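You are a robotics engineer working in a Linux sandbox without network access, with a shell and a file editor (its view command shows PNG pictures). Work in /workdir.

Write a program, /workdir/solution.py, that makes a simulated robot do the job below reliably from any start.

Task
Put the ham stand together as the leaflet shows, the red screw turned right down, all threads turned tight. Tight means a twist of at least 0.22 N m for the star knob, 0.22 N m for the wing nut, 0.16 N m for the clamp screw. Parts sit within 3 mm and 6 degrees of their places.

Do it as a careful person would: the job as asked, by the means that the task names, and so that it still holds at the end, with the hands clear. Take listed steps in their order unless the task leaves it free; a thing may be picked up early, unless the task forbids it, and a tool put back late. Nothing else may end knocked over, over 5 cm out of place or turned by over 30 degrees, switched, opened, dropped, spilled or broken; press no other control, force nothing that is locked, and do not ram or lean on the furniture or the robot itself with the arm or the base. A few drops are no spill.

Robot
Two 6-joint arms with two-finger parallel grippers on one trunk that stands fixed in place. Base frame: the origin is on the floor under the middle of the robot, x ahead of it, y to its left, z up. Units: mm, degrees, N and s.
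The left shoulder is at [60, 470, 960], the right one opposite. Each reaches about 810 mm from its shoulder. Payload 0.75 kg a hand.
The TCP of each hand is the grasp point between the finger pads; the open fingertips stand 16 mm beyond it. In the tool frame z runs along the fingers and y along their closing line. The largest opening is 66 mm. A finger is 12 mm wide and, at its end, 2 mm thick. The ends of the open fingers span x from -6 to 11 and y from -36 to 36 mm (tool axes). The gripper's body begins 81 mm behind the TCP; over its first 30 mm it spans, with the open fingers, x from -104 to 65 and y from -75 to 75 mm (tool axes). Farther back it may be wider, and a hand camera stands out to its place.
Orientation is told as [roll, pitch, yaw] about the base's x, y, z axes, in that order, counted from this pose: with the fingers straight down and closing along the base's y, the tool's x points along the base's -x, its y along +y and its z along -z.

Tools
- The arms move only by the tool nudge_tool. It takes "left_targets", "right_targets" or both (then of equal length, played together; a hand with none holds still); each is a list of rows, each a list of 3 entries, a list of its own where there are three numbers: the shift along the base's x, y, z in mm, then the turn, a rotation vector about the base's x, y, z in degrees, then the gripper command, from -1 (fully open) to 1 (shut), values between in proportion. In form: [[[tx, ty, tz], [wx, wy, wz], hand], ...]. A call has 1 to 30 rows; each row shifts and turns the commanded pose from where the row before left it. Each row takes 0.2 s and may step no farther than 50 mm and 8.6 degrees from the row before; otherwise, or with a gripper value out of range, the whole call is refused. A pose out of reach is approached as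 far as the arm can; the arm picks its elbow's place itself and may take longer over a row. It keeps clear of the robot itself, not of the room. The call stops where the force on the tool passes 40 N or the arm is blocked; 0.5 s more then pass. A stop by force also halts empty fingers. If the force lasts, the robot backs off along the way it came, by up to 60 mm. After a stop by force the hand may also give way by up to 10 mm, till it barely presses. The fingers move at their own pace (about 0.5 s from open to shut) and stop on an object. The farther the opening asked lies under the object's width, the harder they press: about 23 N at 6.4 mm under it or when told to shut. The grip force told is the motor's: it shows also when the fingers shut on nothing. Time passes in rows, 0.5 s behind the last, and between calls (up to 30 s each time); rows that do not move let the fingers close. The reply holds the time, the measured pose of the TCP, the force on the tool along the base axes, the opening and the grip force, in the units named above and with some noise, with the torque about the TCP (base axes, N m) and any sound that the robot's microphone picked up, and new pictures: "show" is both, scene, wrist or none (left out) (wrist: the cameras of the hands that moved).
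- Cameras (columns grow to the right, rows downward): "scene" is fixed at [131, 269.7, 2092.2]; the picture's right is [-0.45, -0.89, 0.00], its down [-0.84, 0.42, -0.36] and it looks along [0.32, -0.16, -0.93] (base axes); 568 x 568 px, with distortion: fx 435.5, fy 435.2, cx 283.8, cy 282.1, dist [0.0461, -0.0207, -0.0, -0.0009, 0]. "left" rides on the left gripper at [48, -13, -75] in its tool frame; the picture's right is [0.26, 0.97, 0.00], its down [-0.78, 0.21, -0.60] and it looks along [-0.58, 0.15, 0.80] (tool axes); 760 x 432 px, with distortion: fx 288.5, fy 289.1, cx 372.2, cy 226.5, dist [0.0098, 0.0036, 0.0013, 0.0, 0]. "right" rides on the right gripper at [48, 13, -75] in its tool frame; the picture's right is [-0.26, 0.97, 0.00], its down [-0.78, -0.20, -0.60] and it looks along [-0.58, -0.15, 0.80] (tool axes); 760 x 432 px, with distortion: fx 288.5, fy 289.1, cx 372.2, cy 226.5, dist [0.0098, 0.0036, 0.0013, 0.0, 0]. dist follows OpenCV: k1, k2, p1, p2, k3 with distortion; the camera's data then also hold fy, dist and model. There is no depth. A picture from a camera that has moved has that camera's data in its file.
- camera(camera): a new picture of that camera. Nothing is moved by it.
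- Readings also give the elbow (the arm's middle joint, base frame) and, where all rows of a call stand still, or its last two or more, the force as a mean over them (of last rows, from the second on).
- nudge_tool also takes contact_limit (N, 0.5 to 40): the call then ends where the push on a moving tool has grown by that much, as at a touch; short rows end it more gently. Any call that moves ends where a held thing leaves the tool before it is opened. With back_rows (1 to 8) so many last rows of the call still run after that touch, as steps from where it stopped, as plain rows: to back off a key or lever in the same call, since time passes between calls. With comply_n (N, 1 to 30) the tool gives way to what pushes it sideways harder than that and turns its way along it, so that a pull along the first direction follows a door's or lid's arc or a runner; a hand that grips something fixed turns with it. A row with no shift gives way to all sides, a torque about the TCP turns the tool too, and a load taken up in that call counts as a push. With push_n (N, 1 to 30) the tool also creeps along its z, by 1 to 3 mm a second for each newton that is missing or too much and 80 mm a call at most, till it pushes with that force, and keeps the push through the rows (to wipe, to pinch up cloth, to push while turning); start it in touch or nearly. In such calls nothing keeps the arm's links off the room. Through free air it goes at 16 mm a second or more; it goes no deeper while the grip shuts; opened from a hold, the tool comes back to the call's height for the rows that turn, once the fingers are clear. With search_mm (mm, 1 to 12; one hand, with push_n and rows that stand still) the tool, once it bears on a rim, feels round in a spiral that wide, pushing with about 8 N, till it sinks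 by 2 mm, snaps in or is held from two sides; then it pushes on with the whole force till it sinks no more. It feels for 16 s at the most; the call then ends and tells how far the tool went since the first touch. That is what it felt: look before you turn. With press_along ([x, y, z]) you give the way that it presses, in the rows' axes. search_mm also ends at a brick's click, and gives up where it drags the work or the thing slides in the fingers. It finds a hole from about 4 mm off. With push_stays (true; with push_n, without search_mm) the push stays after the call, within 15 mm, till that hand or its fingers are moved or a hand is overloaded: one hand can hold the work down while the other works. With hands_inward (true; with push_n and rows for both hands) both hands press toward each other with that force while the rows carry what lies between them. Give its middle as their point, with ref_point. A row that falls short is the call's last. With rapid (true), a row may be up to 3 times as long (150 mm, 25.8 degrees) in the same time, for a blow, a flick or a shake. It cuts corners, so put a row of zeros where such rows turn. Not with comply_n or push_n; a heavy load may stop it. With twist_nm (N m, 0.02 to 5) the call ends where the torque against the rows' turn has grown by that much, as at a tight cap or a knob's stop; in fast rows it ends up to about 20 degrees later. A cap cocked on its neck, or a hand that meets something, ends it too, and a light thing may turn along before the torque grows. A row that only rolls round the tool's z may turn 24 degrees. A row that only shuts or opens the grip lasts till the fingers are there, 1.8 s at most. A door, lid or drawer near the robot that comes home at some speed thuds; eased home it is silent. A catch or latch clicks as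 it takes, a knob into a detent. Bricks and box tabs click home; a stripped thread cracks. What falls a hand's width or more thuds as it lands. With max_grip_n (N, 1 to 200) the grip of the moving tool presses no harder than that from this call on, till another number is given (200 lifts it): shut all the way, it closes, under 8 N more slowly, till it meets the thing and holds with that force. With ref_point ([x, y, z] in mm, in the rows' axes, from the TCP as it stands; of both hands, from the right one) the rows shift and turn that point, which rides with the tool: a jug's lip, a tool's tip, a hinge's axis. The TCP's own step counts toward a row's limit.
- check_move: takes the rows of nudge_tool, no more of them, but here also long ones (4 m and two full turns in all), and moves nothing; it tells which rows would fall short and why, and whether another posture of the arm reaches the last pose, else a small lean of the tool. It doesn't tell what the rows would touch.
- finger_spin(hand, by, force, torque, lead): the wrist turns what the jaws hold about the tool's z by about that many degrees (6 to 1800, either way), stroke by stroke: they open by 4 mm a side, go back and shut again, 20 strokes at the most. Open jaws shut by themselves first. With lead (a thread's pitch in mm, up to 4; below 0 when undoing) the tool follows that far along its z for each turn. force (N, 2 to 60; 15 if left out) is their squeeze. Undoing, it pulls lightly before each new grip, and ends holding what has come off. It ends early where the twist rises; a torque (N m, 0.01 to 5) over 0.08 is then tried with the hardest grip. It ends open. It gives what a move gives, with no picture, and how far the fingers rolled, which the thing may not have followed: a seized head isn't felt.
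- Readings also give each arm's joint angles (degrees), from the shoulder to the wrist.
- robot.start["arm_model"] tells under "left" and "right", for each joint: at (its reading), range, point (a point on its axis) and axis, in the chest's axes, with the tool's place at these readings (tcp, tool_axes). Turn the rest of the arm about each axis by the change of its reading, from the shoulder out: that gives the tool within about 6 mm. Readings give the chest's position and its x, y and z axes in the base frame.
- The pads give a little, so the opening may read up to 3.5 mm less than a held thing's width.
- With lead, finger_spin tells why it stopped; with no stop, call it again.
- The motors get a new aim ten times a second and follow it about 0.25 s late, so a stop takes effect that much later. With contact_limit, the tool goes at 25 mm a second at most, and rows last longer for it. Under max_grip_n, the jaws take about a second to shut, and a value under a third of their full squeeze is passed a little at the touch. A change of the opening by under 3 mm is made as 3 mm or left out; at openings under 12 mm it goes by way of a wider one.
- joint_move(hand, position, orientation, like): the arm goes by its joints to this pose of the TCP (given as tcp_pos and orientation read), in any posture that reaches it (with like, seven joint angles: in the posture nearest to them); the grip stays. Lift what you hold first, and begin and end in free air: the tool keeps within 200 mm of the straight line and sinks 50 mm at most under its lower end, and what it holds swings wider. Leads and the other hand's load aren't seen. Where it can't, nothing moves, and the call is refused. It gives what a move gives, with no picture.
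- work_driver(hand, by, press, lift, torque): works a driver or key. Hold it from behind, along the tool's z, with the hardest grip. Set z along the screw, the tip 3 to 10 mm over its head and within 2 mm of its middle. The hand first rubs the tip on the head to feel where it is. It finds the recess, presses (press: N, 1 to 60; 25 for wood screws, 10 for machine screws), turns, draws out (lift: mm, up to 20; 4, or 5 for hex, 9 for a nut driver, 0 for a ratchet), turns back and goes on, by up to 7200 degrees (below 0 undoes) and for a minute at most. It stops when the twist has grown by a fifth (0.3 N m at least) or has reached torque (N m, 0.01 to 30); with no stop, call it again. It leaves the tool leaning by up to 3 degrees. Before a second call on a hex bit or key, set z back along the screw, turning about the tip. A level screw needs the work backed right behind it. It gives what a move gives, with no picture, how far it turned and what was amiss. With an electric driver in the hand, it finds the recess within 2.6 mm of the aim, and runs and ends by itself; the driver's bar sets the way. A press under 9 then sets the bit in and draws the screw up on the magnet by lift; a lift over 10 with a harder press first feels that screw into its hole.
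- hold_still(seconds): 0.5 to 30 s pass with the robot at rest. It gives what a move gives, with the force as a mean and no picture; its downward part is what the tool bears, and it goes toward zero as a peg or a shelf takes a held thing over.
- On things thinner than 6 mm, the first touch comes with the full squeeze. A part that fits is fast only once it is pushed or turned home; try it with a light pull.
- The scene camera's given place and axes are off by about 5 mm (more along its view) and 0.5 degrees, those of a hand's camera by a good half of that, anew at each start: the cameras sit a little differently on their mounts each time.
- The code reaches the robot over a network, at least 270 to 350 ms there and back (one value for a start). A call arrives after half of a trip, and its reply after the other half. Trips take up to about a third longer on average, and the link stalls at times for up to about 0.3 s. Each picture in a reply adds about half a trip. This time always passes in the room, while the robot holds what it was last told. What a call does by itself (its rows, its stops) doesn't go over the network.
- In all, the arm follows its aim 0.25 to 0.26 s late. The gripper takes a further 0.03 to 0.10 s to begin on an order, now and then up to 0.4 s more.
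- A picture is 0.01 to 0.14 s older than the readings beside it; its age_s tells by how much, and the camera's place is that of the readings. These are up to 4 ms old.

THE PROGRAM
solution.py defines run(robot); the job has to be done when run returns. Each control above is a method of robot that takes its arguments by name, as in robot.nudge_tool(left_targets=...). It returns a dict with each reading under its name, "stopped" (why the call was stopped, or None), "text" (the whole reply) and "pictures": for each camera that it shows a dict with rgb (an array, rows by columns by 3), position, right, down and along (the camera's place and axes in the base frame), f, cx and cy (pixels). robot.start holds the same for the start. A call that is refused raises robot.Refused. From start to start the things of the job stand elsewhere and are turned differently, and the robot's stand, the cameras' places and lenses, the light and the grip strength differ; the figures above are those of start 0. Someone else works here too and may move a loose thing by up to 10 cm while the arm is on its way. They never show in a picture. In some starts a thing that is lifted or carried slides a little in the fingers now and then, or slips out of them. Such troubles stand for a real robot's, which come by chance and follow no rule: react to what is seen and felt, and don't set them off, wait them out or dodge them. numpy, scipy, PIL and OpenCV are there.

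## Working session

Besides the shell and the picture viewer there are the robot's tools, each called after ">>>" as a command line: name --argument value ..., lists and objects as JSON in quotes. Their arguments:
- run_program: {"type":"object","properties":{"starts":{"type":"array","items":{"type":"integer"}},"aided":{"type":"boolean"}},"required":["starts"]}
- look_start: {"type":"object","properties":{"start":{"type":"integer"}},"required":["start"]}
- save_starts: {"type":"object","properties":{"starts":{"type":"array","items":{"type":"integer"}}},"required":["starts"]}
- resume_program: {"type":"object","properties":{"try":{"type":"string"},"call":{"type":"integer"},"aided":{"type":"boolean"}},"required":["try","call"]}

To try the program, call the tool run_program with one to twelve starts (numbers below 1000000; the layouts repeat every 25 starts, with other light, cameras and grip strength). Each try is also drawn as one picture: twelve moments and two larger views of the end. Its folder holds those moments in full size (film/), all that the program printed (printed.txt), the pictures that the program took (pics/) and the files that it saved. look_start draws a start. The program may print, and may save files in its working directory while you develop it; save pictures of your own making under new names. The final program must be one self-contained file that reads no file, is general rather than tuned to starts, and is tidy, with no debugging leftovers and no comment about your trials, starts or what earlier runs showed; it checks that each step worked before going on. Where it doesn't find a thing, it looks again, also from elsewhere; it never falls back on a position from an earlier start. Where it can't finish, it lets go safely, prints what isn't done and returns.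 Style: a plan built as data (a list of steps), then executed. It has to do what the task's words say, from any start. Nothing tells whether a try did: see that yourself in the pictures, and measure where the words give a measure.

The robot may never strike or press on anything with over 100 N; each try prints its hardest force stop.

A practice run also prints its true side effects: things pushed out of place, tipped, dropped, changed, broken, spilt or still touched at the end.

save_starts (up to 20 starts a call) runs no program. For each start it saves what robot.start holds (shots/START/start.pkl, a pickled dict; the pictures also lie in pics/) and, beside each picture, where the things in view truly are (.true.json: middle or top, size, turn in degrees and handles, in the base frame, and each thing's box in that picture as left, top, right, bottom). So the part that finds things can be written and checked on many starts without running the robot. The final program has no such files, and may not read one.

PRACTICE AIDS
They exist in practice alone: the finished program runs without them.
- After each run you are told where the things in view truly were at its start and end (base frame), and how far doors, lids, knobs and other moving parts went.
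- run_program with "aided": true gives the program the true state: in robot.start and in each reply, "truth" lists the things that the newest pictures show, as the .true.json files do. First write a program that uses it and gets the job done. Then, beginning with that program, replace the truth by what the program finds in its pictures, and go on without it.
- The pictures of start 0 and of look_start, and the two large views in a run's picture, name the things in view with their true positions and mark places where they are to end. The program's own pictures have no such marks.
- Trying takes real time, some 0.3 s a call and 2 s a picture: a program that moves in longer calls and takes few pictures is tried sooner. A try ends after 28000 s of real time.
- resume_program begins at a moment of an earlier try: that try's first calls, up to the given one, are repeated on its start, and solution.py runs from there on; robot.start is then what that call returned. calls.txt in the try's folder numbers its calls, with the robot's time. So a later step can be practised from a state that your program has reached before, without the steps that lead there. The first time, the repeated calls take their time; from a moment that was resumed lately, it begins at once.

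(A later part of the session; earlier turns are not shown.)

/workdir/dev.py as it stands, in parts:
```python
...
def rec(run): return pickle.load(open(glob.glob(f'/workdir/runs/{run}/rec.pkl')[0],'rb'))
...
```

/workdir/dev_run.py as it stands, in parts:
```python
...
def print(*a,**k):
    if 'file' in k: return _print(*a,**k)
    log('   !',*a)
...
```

View /workdir/view/a.png

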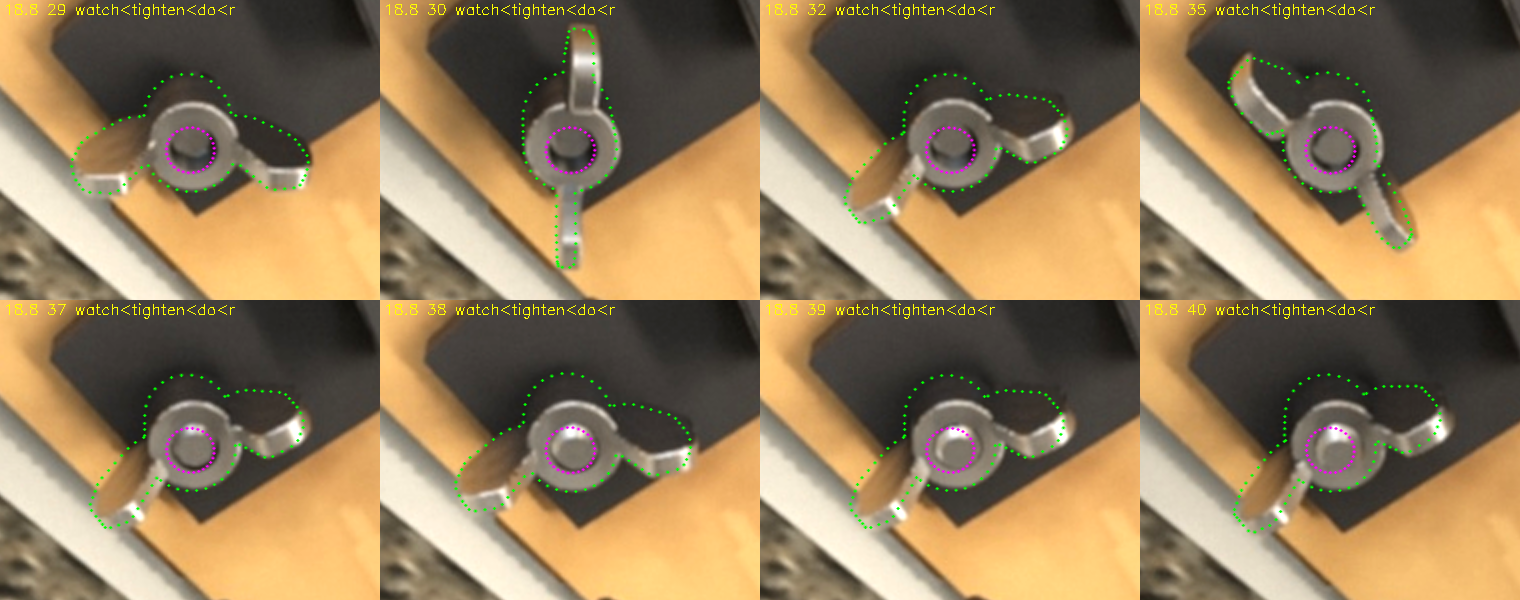

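```bash
cd /workdir; export OPENBLAS_NUM_THREADS=1; python - <<'E'
from dev import *
R=rec('018_start8')
for s in R['shots']:
    if s['no']>=27: print(s['no'],[(t['foot_top_z'][0]-941,t['yaw']) for t in s['truth'] if t['name']=='wing nut' and t['centre'][1]>-170], end='; ')
print()
for run,name in (('016_start11','star knob'),('016_start11','clamp screw'),('016_start12','wing nut')):
  R=rec(run); print(run,name)
  for s in R['shots']:
    if s['tag'].startswith('watch'): print(s['no'],s['n'],[(t['foot_top_z'][0],t['yaw']) for t in s['truth'] if t['name']==name and abs(t['centre'][1]-R['WB'][1])<170], end='; ')
  print()
E
grep -A14 "STEP 15" runs/016_start11/log.txt | grep -E "turning|stroke" | cut -c1-100;  grep -E "turning" runs/016_start11/log.txt
```

```text
27 []; 28 [(7.0, 145.0)]; 29 [(7.0, 145.0)]; 30 [(7.0, 50.0)]; 31 [(7.0, -11.0)]; 32 [(6.0, 167.0)]; 33 [(6.0, -10.0)]; 34 [(5.0, -180.0)]; 35 [(5.0, 97.0)]; 36 [(4.0, -19.0)]; 37 [(4.0, 172.0)]; 38 [(3.0, -24.0)]; 39 [(2.0, 172.0)]; 40 [(2.0, -6.0)]; 
016_start11 star knob
184 618 [(1100.0, -141.0)]; 185 630 [(1097.0, 59.0)]; 186 645 [(1094.0, -120.0)]; 187 657 [(1093.0, -128.0)]; 188 660 [(1093.0, -132.0)]; 198 695 [(1100.0, -24.0), (1093.0, -132.0)]; 199 713 [(1097.0, 172.0), (1093.0, -132.0)]; 200 727 [(1094.0, -7.0), (1093.0, -132.0)]; 201 737 [(1093.0, -21.0), (1093.0, -132.0)]; 202 740 [(1093.0, -22.0), (1093.0, -132.0)]; 217 817 [(1093.0, -22.0), (1093.0, -132.0)]; 218 828 [(1093.0, -22.0), (1093.0, -132.0)]; 219 845 [(1093.0, -22.0), (1093.0, -132.0)]; 220 863 [(1093.0, -22.0), (1093.0, -132.0)]; 221 877 [(1093.0, -22.0), (1093.0, -132.0)]; 222 893 [(1093.0, -22.0), (1093.0, -132.0)]; 223 897 [(1093.0, -22.0), (1093.0, -131.0)]; 224 900 [(1093.0, -22.0), (1093.0, -131.0)]; 
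016_start11 clamp screw
184 618 []; 185 630 []; 186 645 []; 187 657 []; 188 660 []; 198 695 []; 199 713 []; 200 727 []; 201 737 []; 202 740 []; 217 817 []; 218 828 []; 219 845 []; 220 863 []; 221 877 []; 222 893 []; 223 897 []; 224 900 []; 
016_start12 wing nut
58 194 [(948.0, -35.0)]; 59 199 [(948.0, -63.0)]; 60 206 [(948.0, -143.0)]; 61 209 [(948.0, 137.0)]; 62 213 [(947.0, 57.0)]; 63 219 [(947.0, -18.0)]; 64 223 [(947.0, -63.0)]; 65 227 [(947.0, -142.0)]; 66 232 [(946.0, 139.0)]; 67 236 [(946.0, 60.0)]; 68 239 [(946.0, -18.0)]; 69 243 [(946.0, -63.0)]; 70 246 [(945.0, -141.0)]; 71 249 [(945.0, 140.0)]; 72 254 [(945.0, 116.0)]; 73 258 [(945.0, 39.0)]; 74 263 [(945.0, -41.0)]; 75 267 [(944.0, -120.0)]; 76 270 [(944.0, 162.0)]; 77 275 [(944.0, 117.0)]; 78 281 [(944.0, 37.0)]; 79 284 [(943.0, -42.0)]; 80 287 [(943.0, -122.0)]; 81 291 [(943.0, 162.0)]; 82 295 [(943.0, 117.0)]; 83 298 [(942.0, 41.0)]; 84 301 [(942.0, -39.0)]; 85 306 [(942.0, -118.0)]; 86 312 [(942.0, 163.0)]; 87 316 [(941.0, 117.0)]; 88 321 [(941.0, 37.0)]; 89 325 [(941.0, -9.0)]; 90 330 [(941.0, -11.0)]; 91 334 [(941.0, -11.0)]; 92 337 [(941.0, -12.0)]; 93 340 [(941.0, -9.0)]; 94 344 [(941.0, -9.0)]; 95 347 [(941.0, -10.0)]; 96 351 [(941.0, -10.0)]; 97 354 [(941.0, -9.0)]; 98 357 [(941.0, -9.0)]; 99 361 [(941.0, -12.0)]; 100 367 [(941.0, -9.0)]; 101 371 [(941.0, -10.0)]; 102 375 [(941.0, -9.0)]; 103 379 [(941.0, -9.0)]; 104 386 [(941.0, -13.0)]; 105 390 [(941.0, -13.0)]; 106 395 [(941.0, -9.0)]; 107 398 [(941.0, -12.0)]; 108 404 [(941.0, -12.0)]; 130 493 [(941.0, -12.0)]; 131 497 [(941.0, -12.0)]; 132 502 [(941.0, -12.0)]; 133 507 [(941.0, -12.0)]; 134 513 [(941.0, -12.0)]; 135 517 [(941.0, -12.0)]; 136 520 [(941.0, -12.0)]; 137 524 [(941.0, -12.0)]; 138 530 [(941.0, -12.0)]; 139 535 [(941.0, -12.0)]; 140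 538 [(941.0, -12.0)]; 141 544 [(941.0, -12.0)]; 142 548 [(941.0, -12.0)]; 143 554 [(941.0, -12.0)]; 144 558 [(941.0, -12.0)]; 145 562 [(941.0, -12.0)]; 146 565 [(941.0, -12.0)]; 147 570 [(941.0, -12.0)]; 148 575 [(941.0, -12.0)]; 149 580 [(941.0, -12.0)]; 150 584 [(941.0, -12.0)]; 151 587 [(941.0, -12.0)]; 152 590 [(941.0, -12.0)]; 153 595 [(941.0, -12.0)]; 154 600 [(941.0, -12.0)]; 155 610 [(941.0, -12.0)]; 
[614 1352]   turning left tilt 0 420.00 180 h 7.0
[619 1371]   stroke 1 420->240 False open 31.90 M [ 0.06 -0.09  0.07] F [ 3.8 -1.6 -0.4]
[614 1352]   turning left tilt 0 420.00 180 h 7.0
[691 1595]   turning left tilt 0 412.50 180 h 7.0
[814 1930]   turning left tilt 0 405.00 90 h 8.1
```

```bash
cd /workdir && tail -5 train5.log && ps aux | grep -c train.py && wc -l src/*.py && cat cfg.py
```

```text
2000 [0.681  0.0418] [0.2312 0.0146] 500
4000 [0.6705 0.0414] [0.2348 0.015 ] 1033
6000 [0.6662 0.0414] [0.2363 0.0147] 1809
8000 [0.6658 0.041 ] [0.2338 0.0144] 2281
10000 [0.6727 0.0408] [0.2377 0.0149] 2806
3
    15 src/00_head.py
   168 src/10_geometry.py
   126 src/20_shapes.py
   249 src/30_arm.py
   137 src/35_room.py
    58 src/38_net.py
   218 src/40_camera.py
   181 src/55_fit.py
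    60 src/60_routes.py
   311 src/65_grasps.py
   216 src/70_bench.py
   569 src/80_job.py
    51 src/90_plan.py
    14 src/95_run.py
  1502 src/99_weights.py
  3875 total
GO_ON=False; CAP=500
def STEPS(s): return [0,1,2]
```

```bash
cd /workdir && cat src/80_job.py
```

```text
# ---------------------------------------------------------------------------------------------
# A part in the hand.
# ---------------------------------------------------------------------------------------------
PADS = np.array([(PAD_MIDDLE, side * 12, FINGERTIP - 7) for side in (-1, 1)])
SIGHT_AXES = turn(-28 * EY)         # in the tool's frame: across the camera's sight of the pads, between them, along it
SPIRAL = np.array([0.17 * a * np.array([np.cos(a), np.sin(a), 0]) for a in 3.3 * np.sqrt(np.arange(1, 49))])
CIRCLE = np.array([(np.cos(a), np.sin(a), 0) for a in np.radians(range(0, 360, 60))])


@dataclass
class Held:
    part: Part
    arm: Arm
    pinch: Pinch
    holds: list             # the ways in which it may be held: the tool in the part's frame
    misses: list = field(default_factory=list)      # the holds under which it has failed to go into its seat

    def __post_init__(self):
        self.hold, self.opening = self.holds[0], self.arm.opening

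    @property
    def pose(self):
        return self.arm.tool @ inverse(self.hold)

    @property
    def load(self):
        return apply(inverse(self.hold), self.part.shape.skin)

    @property
    def has_width(self):
        """Whether the fingers stand as far apart as the pinch should leave them."""
        return max(self.pinch.width - 6.5, 0.7) < self.arm.opening < self.pinch.width + 5.5

    @property
    def has_shifted(self):
        """Whether the fingers have felt a change since the last look."""
        return abs(self.arm.opening - self.opening) > 1.5

    @property
    def can_be_seated(self):
        lines = twins(self.part.kind)[:, :3, :3] @ unit(np.array(self.pinch.line, float))
        square = abs(lines @ self.hold[:3, 1]).max() > np.cos(np.radians(20 if self.part.shape.symmetry == 6 else 10))
        return square and self.has_width and len(self.misses) < 3

    def slid(self, first, second):
        """How much sliding and pivoting lies between two holds, in mm."""
        motion = inverse(first) @ second
        return norm(apply(motion, PADS.mean(0)) - PADS.mean(0)) + norm(turn_vector(motion)) / 3

    def check(self):
        """Fits the part between the fingers; a slide is believed only if the picture clearly speaks for it."""
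        arm, part, kind = self.arm, self.part, self.part.kind
        if self.has_shifted:
            arm.grip(0)
        view, tool, part.pose = arm.look(self.pinch.width), arm.tool, self.pose
        doubt = 0.3 if self.has_shifted else 1

        def fitted(hold, spread, reaches, sharp=True):
            return refine({kind: part.shape}, tool @ inverse(hold), [view], spread, reaches, axes=tool[:3, :3] @ SIGHT_AXES, sharp=sharp)

        def best_of(holds):
            fits = [fitted(hold, (0.7, 0.3, 0.3, 0.7, 1.2, 0.7), (1.8, 1.2, 0.9)) for hold in holds]
            judge(kind, fits, [view], (), part.centre)
            worths = [0.7 * fit.share + 0.3 * fit.overlap - 0.08 * sum(self.slid(hold, miss) < 2.5 for miss in self.misses)
                      - doubt * min(0.1 * (slid > 0.1) + 0.007 * slid + 0.02 * age
                                    for age, slid in enumerate(self.slid(hold, old) for old in self.holds))
                      for fit, hold in zip(fits, holds)]
            return max(zip(worths, fits, holds), key=lambda option: option[0])

        worth, fit, hold = best_of(self.holds)
        if worth < 0.8:
            down = unit(-tool[2, :3] * (1, 0, 1))
            slides = [self.hold @ pose(-shift) for shift in (0 * down, 4 * EX, -4 * EX, 5 * down, 11 * down, 19 * down, -8 * down, -20 * down)]
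            slides += [self.hold @ about(PADS.mean(0), side * degrees * EY) for degrees in (8, 18, 32, 55) for side in (-1, 1)]
            slides = [inverse(fitted(slide, (4, 0.5, 2, 1.5, 8, 1.5), reaches, sharp).pose) @ tool
                      for slide in slides for reaches, sharp in (((4, 2.5, 1.5), True), ((8, 5, 3, 2), False))]
            worth, fit, hold = best_of(self.holds + slides)
        if arm.opening < 0.7 and (self.pinch.width > 4 or fit.score < GOOD_FIT):
            raise Lost('the part has slipped out of the fingers')
        self.holds = [hold] + [other for other in self.holds if other is not hold]
        part.pose, self.hold, self.opening = fit.pose, inverse(fit.pose) @ tool, arm.opening
        return view

    def enter(self, step, seat):
        """Feels the part onto its post or into its hole; tells whether it went in."""
        arm, shape, entry = self.arm, self.part.shape, shifted(seat, step.depth * EZ)
        underside = shape.high[2] * (seat[2, 2] < 0)
        noses = apply(inverse(self.hold), [(x, 0, underside) for x in {-step.spread, step.spread}])
        over, goals = shifted(entry, 3.5 * EZ) @ self.hold, apply(entry @ self.hold, noses)
        needed = min(3.5, 0.6 * (step.lead_in or step.depth))

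        def sunk():
            return np.min(goals[:, 2] - apply(arm.tool, noses)[:, 2])

        def rub(offsets):
            arm.follow([pressed + arm.fix(touch, noses, goals + offset, LEVEL) - touch for offset in offsets], free=False)

        arm.slide(over, 6)
        if arm.trim(over, noses, LEVEL, 0.45) > 5 or sunk() < -12:
            return False
        pressed = arm.solve(shifted(arm.tool, -(7 - sunk()) * EZ))
        arm.follow(np.linspace(arm.joints, pressed, 7)[1:], free=False)
        touch = arm.joints
        for offsets in np.split(np.vstack([np.zeros((4, 3)), SPIRAL]), 13):
            if sunk() < needed:
                rub(offsets)
        if step.shallow:
            pressed = arm.solve(shifted(arm.place(pressed), -3 * EZ))
            rub([*3 * CIRCLE, *3 * CIRCLE, np.zeros(3)])
        return sunk() >= needed

    def lower(self, drop):
        """Wiggles the part that has just gone in down to where it is let go; tells whether it got there."""
        arm, start, top, goal, stalls = self.arm, self.arm.tool, self.pose[2, 3], drop.pose[2, 3] + drop.fall, 0
        while self.pose[2, 3] > goal + 3 and stalls < 4 and not self.has_shifted:
            heights = np.linspace(self.pose[2, 3], max(self.pose[2, 3] - 11, goal - 2), 7)
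            path = arm.solve(np.array([shifted(start, (height - top) * EZ) for height in heights]))
            arm.follow([*(arm.nudged(joints, PADS, (1.5 + stalls) * way) for joints, way in zip(path[1:], CIRCLE)), path[-1]], free=False)
            stalls = (stalls + 1) * (self.pose[2, 3] > heights[2])
        if not drop.fall and self.pose[2, 3] < goal + 5:
            arm.slide(shifted(start, (goal - 3 - top) * EZ), 4, free=False)
        self.check()
        return self.pose[2, 3] < goal + 5

    def start_thread(self, room):
        """Gives a threaded part its first turn, in the hold that it came in."""
        arm, opening = self.arm, self.pinch.opening
        tools = np.array([about(self.pose[:3, 3], -degrees * EZ) @ arm.tool for degrees in range(0, 121, 6)])
        free = np.cumprod(room.risk(arm, tools, opening) + room.risk(arm, backed(tools, 35), opening) < 16)
        if free.sum() > 1:
            arm.follow(arm.solve(shifted(tools[free > 0], -2.5 * EZ)), free=False)

    def touch_down(self, drop):
        tool = shifted(drop.pose, drop.fall * EZ) @ self.hold
        self.arm.slide(shifted(tool, 5 * EZ), 8)
        self.arm.slide(shifted(tool, -3.5 * EZ * (drop.fall == 0)), 3, free=False)


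# ---------------------------------------------------------------------------------------------
# Turning a threaded part tight.
# ---------------------------------------------------------------------------------------------
PITCH = 1.25
STAR_GRIPS = {'knob': (21.5, 8.5, 45), 'screw': (40.5, 7, 35)}    # the height of the grip, its depth and the jaws' opening
SWING = 7.5                                 # degrees a row
TWIST_MARGIN = 0.1
FINGER_END = np.array([7.0, 0, FINGERTIP])
WING_LEVER, WING_HEIGHT = 15.5, 12.5        # where the fingers' end meets a wing


class Thread:
    """A part on its thread: how high it stands over its seat, and how it is turned."""
    arm: Arm

    def __init__(self, bench, step):
        self.bench, self.step, self.part, self.seat = bench, step, step.part, bench.seat(step)
        self.height, self.yaw = self.part.pose[2, 3] - self.seat[2, 3], heading(self.part.pose[:3, 0])
        self.top, self.turned = self.height, 0

    def placed(self, height, bearing):
        return pose(self.seat[:3, 3] + height * EZ, turn(bearing * EZ))

    def advance(self, degrees):
        """Reckons in a clockwise turn."""
        self.yaw, self.height = self.yaw - degrees, max(self.height - PITCH * degrees / 360, 0)
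        self.part.pose, self.turned = self.placed(self.height, self.yaw), self.turned + degrees

    def watch(self):
        """Fits how far the part has turned and sunk, and makes sure that it follows the thread."""
        part, view, blockers = self.part, self.arm.look(), self.bench.blockers(self.part.centre, self.part)
        fits = [refine({part.kind: part.shape}, part.pose @ spun(EZ, yaw), [view], (0.4, 0.4, 2, 0.3, 0.3, 15), (4, 2, 1.2, 0.8), blockers)
                for yaw in np.arange(0, 360 / part.shape.symmetry, 30)]
        judge(part.kind, fits, [view], blockers)
        fit = max(fits, key=lambda fit: fit.score + 0.02 * (fit is fits[0]))
        if presence(part.kind, fit.pose, view, blockers) < 0.25:
            raise Trouble('it is not to be seen on its thread')
        if fit.score > GOOD_FIT:
            self.height, self.yaw = max(fit.pose[2, 3] - self.seat[2, 3], 0), heading(fit.pose[:3, 0])
            part.pose = self.placed(self.height, self.yaw)
        if self.height > 2.5 and self.top - self.height < PITCH * self.turned / 360 / 2 - 2.5:
            part.seated = False
            raise Trouble('its thread does not take')
        if self.turned > 2 * 360 * (self.top + 3) / PITCH:
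            raise Trouble('it does not come tight')


def crossings(costs, longest):
    """The cheapest ways of growing length along a ring of rows, swerving by a column a row at most: their costs and cells."""
    totals, columns = [costs], np.arange(costs.shape[1])
    swerves = np.where(abs(columns[:, None] - columns) > 1, np.inf, 0.1 * abs(columns[:, None] - columns))
    for _ in range(longest):
        totals.append(costs + np.roll((totals[-1][:, None] + swerves).min(-1), 1, 0))
        cells = [np.unravel_index(totals[-1].argmin(), costs.shape)]
        for total in totals[-2::-1]:
            row, column = cells[-1]
            cells.append((row - 1, (total[row - 1] + swerves[column]).argmin()))
        yield totals[-1].min(), tuple(np.transpose(cells))


class StarGrip(Thread):
    """A leaning hand swings round the thread's axis, between two bearings: clockwise shut, and back open."""

    def plan(self):
        """Chooses how to turn it: all the way down, or only part of the way if that leaves more room."""
        for self.lowest in [0] + [height for height in (4, 8, 12) if height < self.height - 2]:
            cost, self.arm, self.holds = min(self.options(), key=lambda option: option[0])
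            if cost < 9:
                return
        if cost == np.inf:
            raise Trouble('there is no room to turn it')

    def options(self):
        """Ways to turn it: their cost, the arm and the tool's poses in the seat's frame, were the part down."""
        room, tilts, (height, depth, opening) = self.bench.room(self.part), np.arange(-60, 61, 4), STAR_GRIPS[self.part.kind]
        holds = np.array([[pose(height * EZ, aim(bearing, tilt)) @ pose((-PAD_MIDDLE, 0, depth - FINGERTIP)) for tilt in tilts]
                          for bearing in np.arange(0, 360, SWING)])
        low, high = (self.placed(up, 0) @ holds.reshape(-1, 4, 4) for up in (self.lowest, self.height))
        for arm in self.bench.arms:
            risks = room.risk_along(arm, [low, high, backed(high, 25)], opening).reshape(holds.shape[:2])
            for cost, cells in list(crossings((risks / 6) ** 2 + (tilts / 150) ** 2, 24))[4:]:
                span = SWING * (len(cells[0]) - 1)
                yield cost + 600 / span + (55 / span) ** 6, arm, holds[cells]

    @property
    def tools(self):
        return self.placed(self.height, 0) @ self.holds

    def stroke(self):
        """Grips, turns, lets go and swings back; tells whether the twist stopped it."""
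        arm, opening, tools, stopped = self.arm, self.arm.width, self.tools, False
        sinking = np.minimum(np.arange(len(tools)) * SWING * PITCH / 360, self.height)
        arm.trim(tools[0], PADS, LEVEL, 1.0)
        arm.width = 0
        try:
            arm.follow(arm.solve(shifted(tools, -np.outer(sinking, EZ)))[1:], free=False, wait=True, twist_nm=self.step.twist + TWIST_MARGIN)
        except Stopped as stop:
            stopped = not stop.is_slip
        turned = 90 + wrap(heading(tools[0, :3, 1]) - heading(arm.tool[:3, 1]) - 90)
        self.advance(turned)
        arm.width = opening
        arm.follow(arm.solve(self.tools[:max(round(turned / SWING), 1)][::-1]), wait=True)
        return stopped

    def work(self):
        """Strokes as far down as planned; tells whether the part is home and its twist has stopped the hand twice running."""
        stops = 0
        for count in itertools.count():
            if count % 5 == 0 or stops:
                self.watch()
            if stops >= 2 and self.height < 2.5:
                return True
            if self.height < self.lowest:
                return False
            if stops >= 6:
                raise Trouble('it does not turn down')
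            stops = (stops + 1) * self.stroke()

    def tighten(self):
        tight = False
        while not tight:
            self.plan()
            arm, start = self.arm, self.tools[0]
            self.bench.go(arm, arm.solve(backed(start, 25)), self.bench.room(), opening=STAR_GRIPS[self.part.kind][2])
            try:
                arm.slide(start, 8)
                tight = self.work()
            finally:
                self.bench.withdraw(arm, STAR_GRIPS[self.part.kind][2], 25)


class WingNut(Thread):
    """The shut fingers go round the stud without turning, and drive a wing before them."""

    def plan(self):
        """Chooses the arm, and how its hand leans."""
        room, leans = self.bench.room(self.part), [(bearing, tilt) for bearing in range(-100, 101, 10) for tilt in range(5, 56, 5)]
        rotations = aim(*np.transpose(leans))
        stages = [np.array([self.tool(bearing, lift, rotation) for rotation in rotations])
                  for bearing in range(0, 360, 45) for lift in (-self.height, 20)]
        risks = np.array([room.risk_along(arm, stages, 0) for arm in self.bench.arms]) + [(tilt / 20) ** 2 for _, tilt in leans]
        if risks.min() == np.inf:
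            raise Trouble('there is no room to turn it')
        k, lean = np.unravel_index(risks.argmin(), risks.shape)
        self.arm, self.rotation = self.bench.arms[k], rotations[lean]

    def tool(self, bearing, lift=0.0, rotation=None):
        place = apply(self.placed(self.height, bearing), (WING_LEVER, 0, WING_HEIGHT + lift))
        return pose(place, self.rotation if rotation is None else rotation) @ pose(-FINGER_END)

    @property
    def bearing(self):
        return heading(apply(self.arm.tool, FINGER_END) - self.seat[:3, 3])

    def rise(self):
        """Takes the fingers off the wing, and to where the camera sees the nut under them."""
        self.arm.relax()
        self.arm.slide(self.tool(self.bearing + 15, 20), 8)
        self.arm.slide(self.tool(heading(self.rotation[:, 2]), 20), 12)

    def dip(self):
        """Sets the fingers behind the wing that they can push rather than pull."""
        ahead = heading(self.rotation[:, 2])
        behind = ahead + 90 + wrap(self.yaw - ahead - 90, 180) + 70
        self.arm.slide(self.tool(behind, 14), 12)
        self.arm.slide(self.tool(behind), 6)

    def spin(self):
        """Drives the nut round for two turns at the most; tells whether it has held the fingers up."""
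        stalls, goal = 0, self.turned + 720
        while self.turned < goal and stalls < 2:
            start = self.bearing
            self.arm.follow(self.arm.solve(np.array([self.tool(start - ahead) for ahead in (22, 45)])), free=False)
            self.advance(wrap(start - self.bearing))
            stalls = (stalls + 1) * (wrap(start - self.bearing) < 15)
        return stalls == 2

    def press(self):
        """Leans on the wing ever harder; tells whether the nut stood the whole twist."""
        arm, start, lead = self.arm, self.bearing, np.zeros(6)
        for share in (0.25, 0.5, 0.75, 1, 1, 1):
            here = apply(arm.tool, FINGER_END) - apply(self.tool(self.bearing), FINGER_END)
            joints = arm.solve(shifted(self.tool(self.bearing, -3), here * (1, 1, 0)))
            force = share * (self.step.twist + TWIST_MARGIN) * 1000 / WING_LEVER * turn((self.bearing - 110) * EZ)[:, 0]
            leads = np.linspace(lead, arm.pushing(joints, FINGER_END, force) - joints, 4)[1:]
            arm.follow(joints + leads, free=False)
            lead = leads[-1]
            if abs(wrap(start - self.bearing)) > 45:
                return False
        return True

    def tighten(self):
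        self.plan()
        arm, stopped, pressed = self.arm, False, None
        self.bench.go(arm, arm.solve(self.tool(heading(self.rotation[:, 2]), 20)), self.bench.room(), opening=0)
        for _ in range(14):
            self.watch()
            if pressed is not None and self.height < 2 and abs(wrap(pressed - 20 - self.yaw, 180)) < 40:
                return
            try:
                self.dip()
                again, stopped = stopped, self.spin()
                pressed = self.bearing if again and stopped and self.press() else None
            finally:
                self.rise()
        raise Trouble('it does not turn down')


# ---------------------------------------------------------------------------------------------
# Carrying out a step.
# ---------------------------------------------------------------------------------------------
class Job(Bench):
    held = None

    def do(self, step):
        """Works until the step is seen to be done, going on from whatever state a mishap leaves."""
        self.shunned, self.looked_after, views, knocks = [], [], [], 0
        for _ in range(20):
            try:
                views = views or self.study_seat(step)
                if step.part not in self.parts:
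                    step.part = self.next_part(step)
                if not step.part.seated:
                    planner = Planner(self.arms, self.room(step.part), step, self.seat(step))
                    self.held = self.held or self.take(step.part, planner)
                    self.deliver(planner, views)
                if step.part.seated and self.confirm(step):
                    if step.twist:
                        (WingNut if step.kind == 'nut' else StarGrip)(self, step).tighten()
                    return
            except Trouble as trouble:
                print(f'{step.name}: {trouble}')
                knocks += isinstance(trouble, Stopped) and not trouble.is_slip
                if knocks > 2:
                    raise GiveUp('the arm keeps running into something') from trouble
                if isinstance(trouble, Lost):
                    self.give_up_on(step)
        raise GiveUp('too many tries')

    def give_up_on(self, step):
        """Deals with a part that has gone astray: it may have dropped into its seat, or lie anywhere near."""
        part, dropped, self.held = step.part, self.held, None
        if dropped and norm((part.centre - apply(self.seat(step), part.shape.middle))[:2]) < 12:
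            part.seated, part.pose = True, shifted(self.seat(step), (step.depth - step.lead_in) * bool(step.twist) * EZ)
        else:
            self.forget(part)

    def host(self, step):
        return next((other for other in PLAN if other.kind == step.host), None)

    def seat(self, step):
        host = self.host(step)
        return nearest_twin(host.kind, host.part.pose, host.seat) @ inverse(host.seat) @ step.seat if host else self.board @ step.seat

    def study_seat(self, step):
        """Two close views of the post or hole that a part goes to."""
        views = self.looks_at(apply(self.seat(step), step.depth * EZ), (110, 140, 180), 2)
        self.fit_seat(step, views)
        return views

    def fit_seat(self, step, views):
        def refitted(model, placement, spread, blockers):
            fit = refine(model, placement, views, spread, (3, 2, 1.2, 1.2), blockers)
            return fit.pose if fit.share > 0.4 and norm(apply(fit.pose @ inverse(placement), place) - place) < 3.5 else placement

        place, host = step.seat[:3, 3], self.host(step)
        self.board = refitted(STAND, np.eye(4), (1.5, 1.5, 0.3, 0.05, 0.05, 0.4), self.blockers(place))
        if host:
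            host.part.pose = refitted({host.kind: host.part.shape}, self.board @ host.seat, (1, 1, 0.3, 0.2, 0.2, 1),
                                      self.blockers(place, host.part))

    def next_part(self, step):
        """The loose part of the step's kind that is easiest to build in."""
        if self.missing(step.kind):
            self.search(step.kind)
        loose = [part for part in self.parts if part.kind == step.kind and not part.seated]
        if len(loose) > 1:
            loose.sort(key=lambda part: Planner(self.arms, self.room(part), step, self.seat(step)).pick(part.pose).cost)
        if not loose:
            raise GiveUp('the part is nowhere to be seen')
        return loose[0]

    def approach(self, part, planner):
        """Brings an open hand before a part and looks until the pick is sure."""
        views = []
        for _ in range(6):
            pick, planned = planner.pick(part.pose), part.pose
            if pick.cost == np.inf:
                self.locate(part, self.looks_at(part.centre, (120, 160, 210), 3))
                raise Trouble('there is no way to take hold of the part')
            arm, before = pick.arm, backed(pick.tool, 40)
            views = [view for view in views if view.arm is arm]
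            if not views:
                views = self.looks_at(part.centre, (120, 160, 210), 1, arm, [(before @ arm.mount)[:3, 3]])
                self.locate(part, views)
            if displacement(part.kind, planned, part.pose) < 7:
                with self.shunning(pick.tool):
                    self.go(arm, arm.solve(before), self.room(), opening=pick.opening)
                views.append(arm.look())
                self.locate(part, views)
                self.catch_up(part, views)
                motion = part.pose @ inverse(planned)
                pick.tool, pick.pose = motion @ pick.tool, motion @ pick.pose
                if displacement(part.kind, planned, part.pose) < 7 and pick_risk(planner.room, arm, pick.tool[None], pick.opening) < np.inf:
                    return pick
                self.shunned.append(pick.tool)
        raise Trouble('the views of the part do not agree')

    @contextmanager
    def shunning(self, tool):
        """Keeps later plans away from a tool pose if there is trouble with it now."""
        try:
            yield
        except Trouble:
            self.shunned.append(tool)
            raise

    def take(self, part, planner):
        pick = self.approach(part, planner)
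        arm, pinch = pick.arm, pick.grasp.pinch
        with self.shunning(pick.tool):
            try:
                for back, pace in ((14, 12), (-0.5, 5)):
                    arm.slide(backed(pick.tool, back), pace)
                    miss = arm.trim(backed(pick.tool, back), PADS, pick.tool[:3, :3] * (1, 1, 0.35 if back < 0 else 0.1), 0.6)
                if miss > 3:
                    raise Trouble('the hand is held up')
                arm.grip(0)
                as_it_lay, line = inverse(pick.pose) @ arm.tool, unit(np.array(pinch.line, float))
                squared_up = about(pinch.point, swing(as_it_lay[:3, 1], line * np.sign(line @ as_it_lay[:3, 1]))) @ as_it_lay
                holds = [shifted(hold, hold[:3, 1] * (hold[:3, 1] @ (pinch.point - hold[:3, 3]))) for hold in (squared_up, as_it_lay)]
                held = Held(part, arm, pinch, holds)
                if not held.has_width:
                    raise Trouble('the fingers have missed their hold')
            except Trouble:
                self.withdraw(arm, pick.opening)
                raise
        self.held = held
        in_seat = norm((part.centre - planner.seat[:3, 3])[:2]) < 6
        arm.slide(shifted(arm.tool, max(30, in_seat * (planner.step.entry + 15 - part.pose[2, 3])) * EZ), 8)
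        held.check()
        return held

    def withdraw(self, arm, opening, distance=35):
        arm.relax()
        arm.grip(opening)
        arm.anchor()
        arm.slide(backed(arm.tool, distance), 8)

    def let_go(self, placement, seated=False):
        held, self.held = self.held, None
        held.part.pose, held.part.seated = placement, seated
        self.withdraw(held.arm, held.pinch.opening)

    def deliver(self, planner, views):
        """Takes the held part to its seat, or to a place for a new hold."""
        held, step, arm = self.held, planner.step, self.held.arm
        if held.has_shifted:
            held.check()
        for _ in range(8):
            drop, planned = planner.drop(arm, held.hold, held.pinch, held.can_be_seated), held.hold
            if drop.cost == np.inf:
                raise GiveUp('there is no place to bring the part to')
            hover = shifted(drop.pose, (step.depth * drop.is_seat + HOVER) * EZ) @ held.hold
            with self.shunning(hover):
                self.go(arm, arm.solve(hover), planner.room, held.load)
            view = held.check()
            if displacement(step.kind, inverse(planned), inverse(held.hold)) > 4:
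                continue
            if not drop.is_seat:
                self.shunned.append(drop.pose @ held.hold)
                held.touch_down(drop)
                return self.let_go(drop.rest)
            self.fit_seat(step, views + [view])
            drop.pose = self.seat(step) @ inverse(planner.seat) @ drop.pose
            if self.insert(step, drop, planner.room):
                return self.let_go(held.pose if step.twist else self.seat(step), seated=True)
            held.misses.append(held.holds[0])
            arm.relax()
            arm.slide(shifted(arm.tool, max(hover[2, 3] - arm.tool[2, 3], 20) * EZ), 8)
            held.check()
        raise Trouble('the part keeps shifting in the fingers')

    def insert(self, step, drop, room):
        """Puts the held part onto its post or into its hole; tells whether it may be let go."""
        held = self.held
        try:
            if not held.enter(step, drop.pose):
                return False
            if not step.twist:
                return held.lower(drop)
            held.check()
            if held.pose[2, 3] > drop.pose[2, 3] + step.depth - 0.4 * step.lead_in:
                return False
            held.start_thread(room)
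            return True
        except Stopped:
            held.check()
            return False

    def confirm(self, step):
        """Tells whether the step's part is seen in its seat, or on its thread; if not, it counts as loose again."""
        part, seat = step.part, self.seat(step)
        views, blockers = [], self.blockers(part.centre, part)
        for enough in (GOOD_FIT + 0.1, GOOD_FIT - 0.2):
            views += self.looks_at(part.centre, (120, 150, 190), 2, unlike=[view.pose[:3, 3] for view in views])
            spread, yaws = ((1, 1, 3, 2, 2, 20), range(0, 360 // part.shape.symmetry, 30)) if step.twist else ((1.5, 1.5, 2, 3, 3, 2), [0])
            fits = [refine({part.kind: part.shape}, part.pose @ spun(EZ, yaw), views, spread, (5, 3, 2, 1.2, 1.2), blockers) for yaw in yaws]
            fit = judge(part.kind, fits, views, blockers)[0]
            if fit.score > enough and step.accepts(inverse(seat) @ fit.pose):
                part.pose = pose(seat[:3, 3] * (1, 1, 0) + fit.pose[2, 3] * EZ, turn(heading(fit.pose[:3, 0]) * EZ)) if step.twist else seat
                return True
        part.seated = False
        self.locate(part, views)
        return False

    def stand_down(self):
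        """Puts down what is still held and takes the hands away."""
        with suppress(Trouble):
            if self.held:
                held, room = self.held, self.room(self.held.part)
                step = next(step for step in PLAN if step.part is held.part)
                drop = Planner(self.arms, room, step, self.seat(step)).drop(held.arm, held.hold, held.pinch, False)
                self.go(held.arm, held.arm.solve(shifted(drop.pose, HOVER * EZ) @ held.hold), room, held.load)
                held.touch_down(drop)
                self.let_go(drop.rest)
        if self.held:
            self.let_go(self.held.pose)
        self.park()
```

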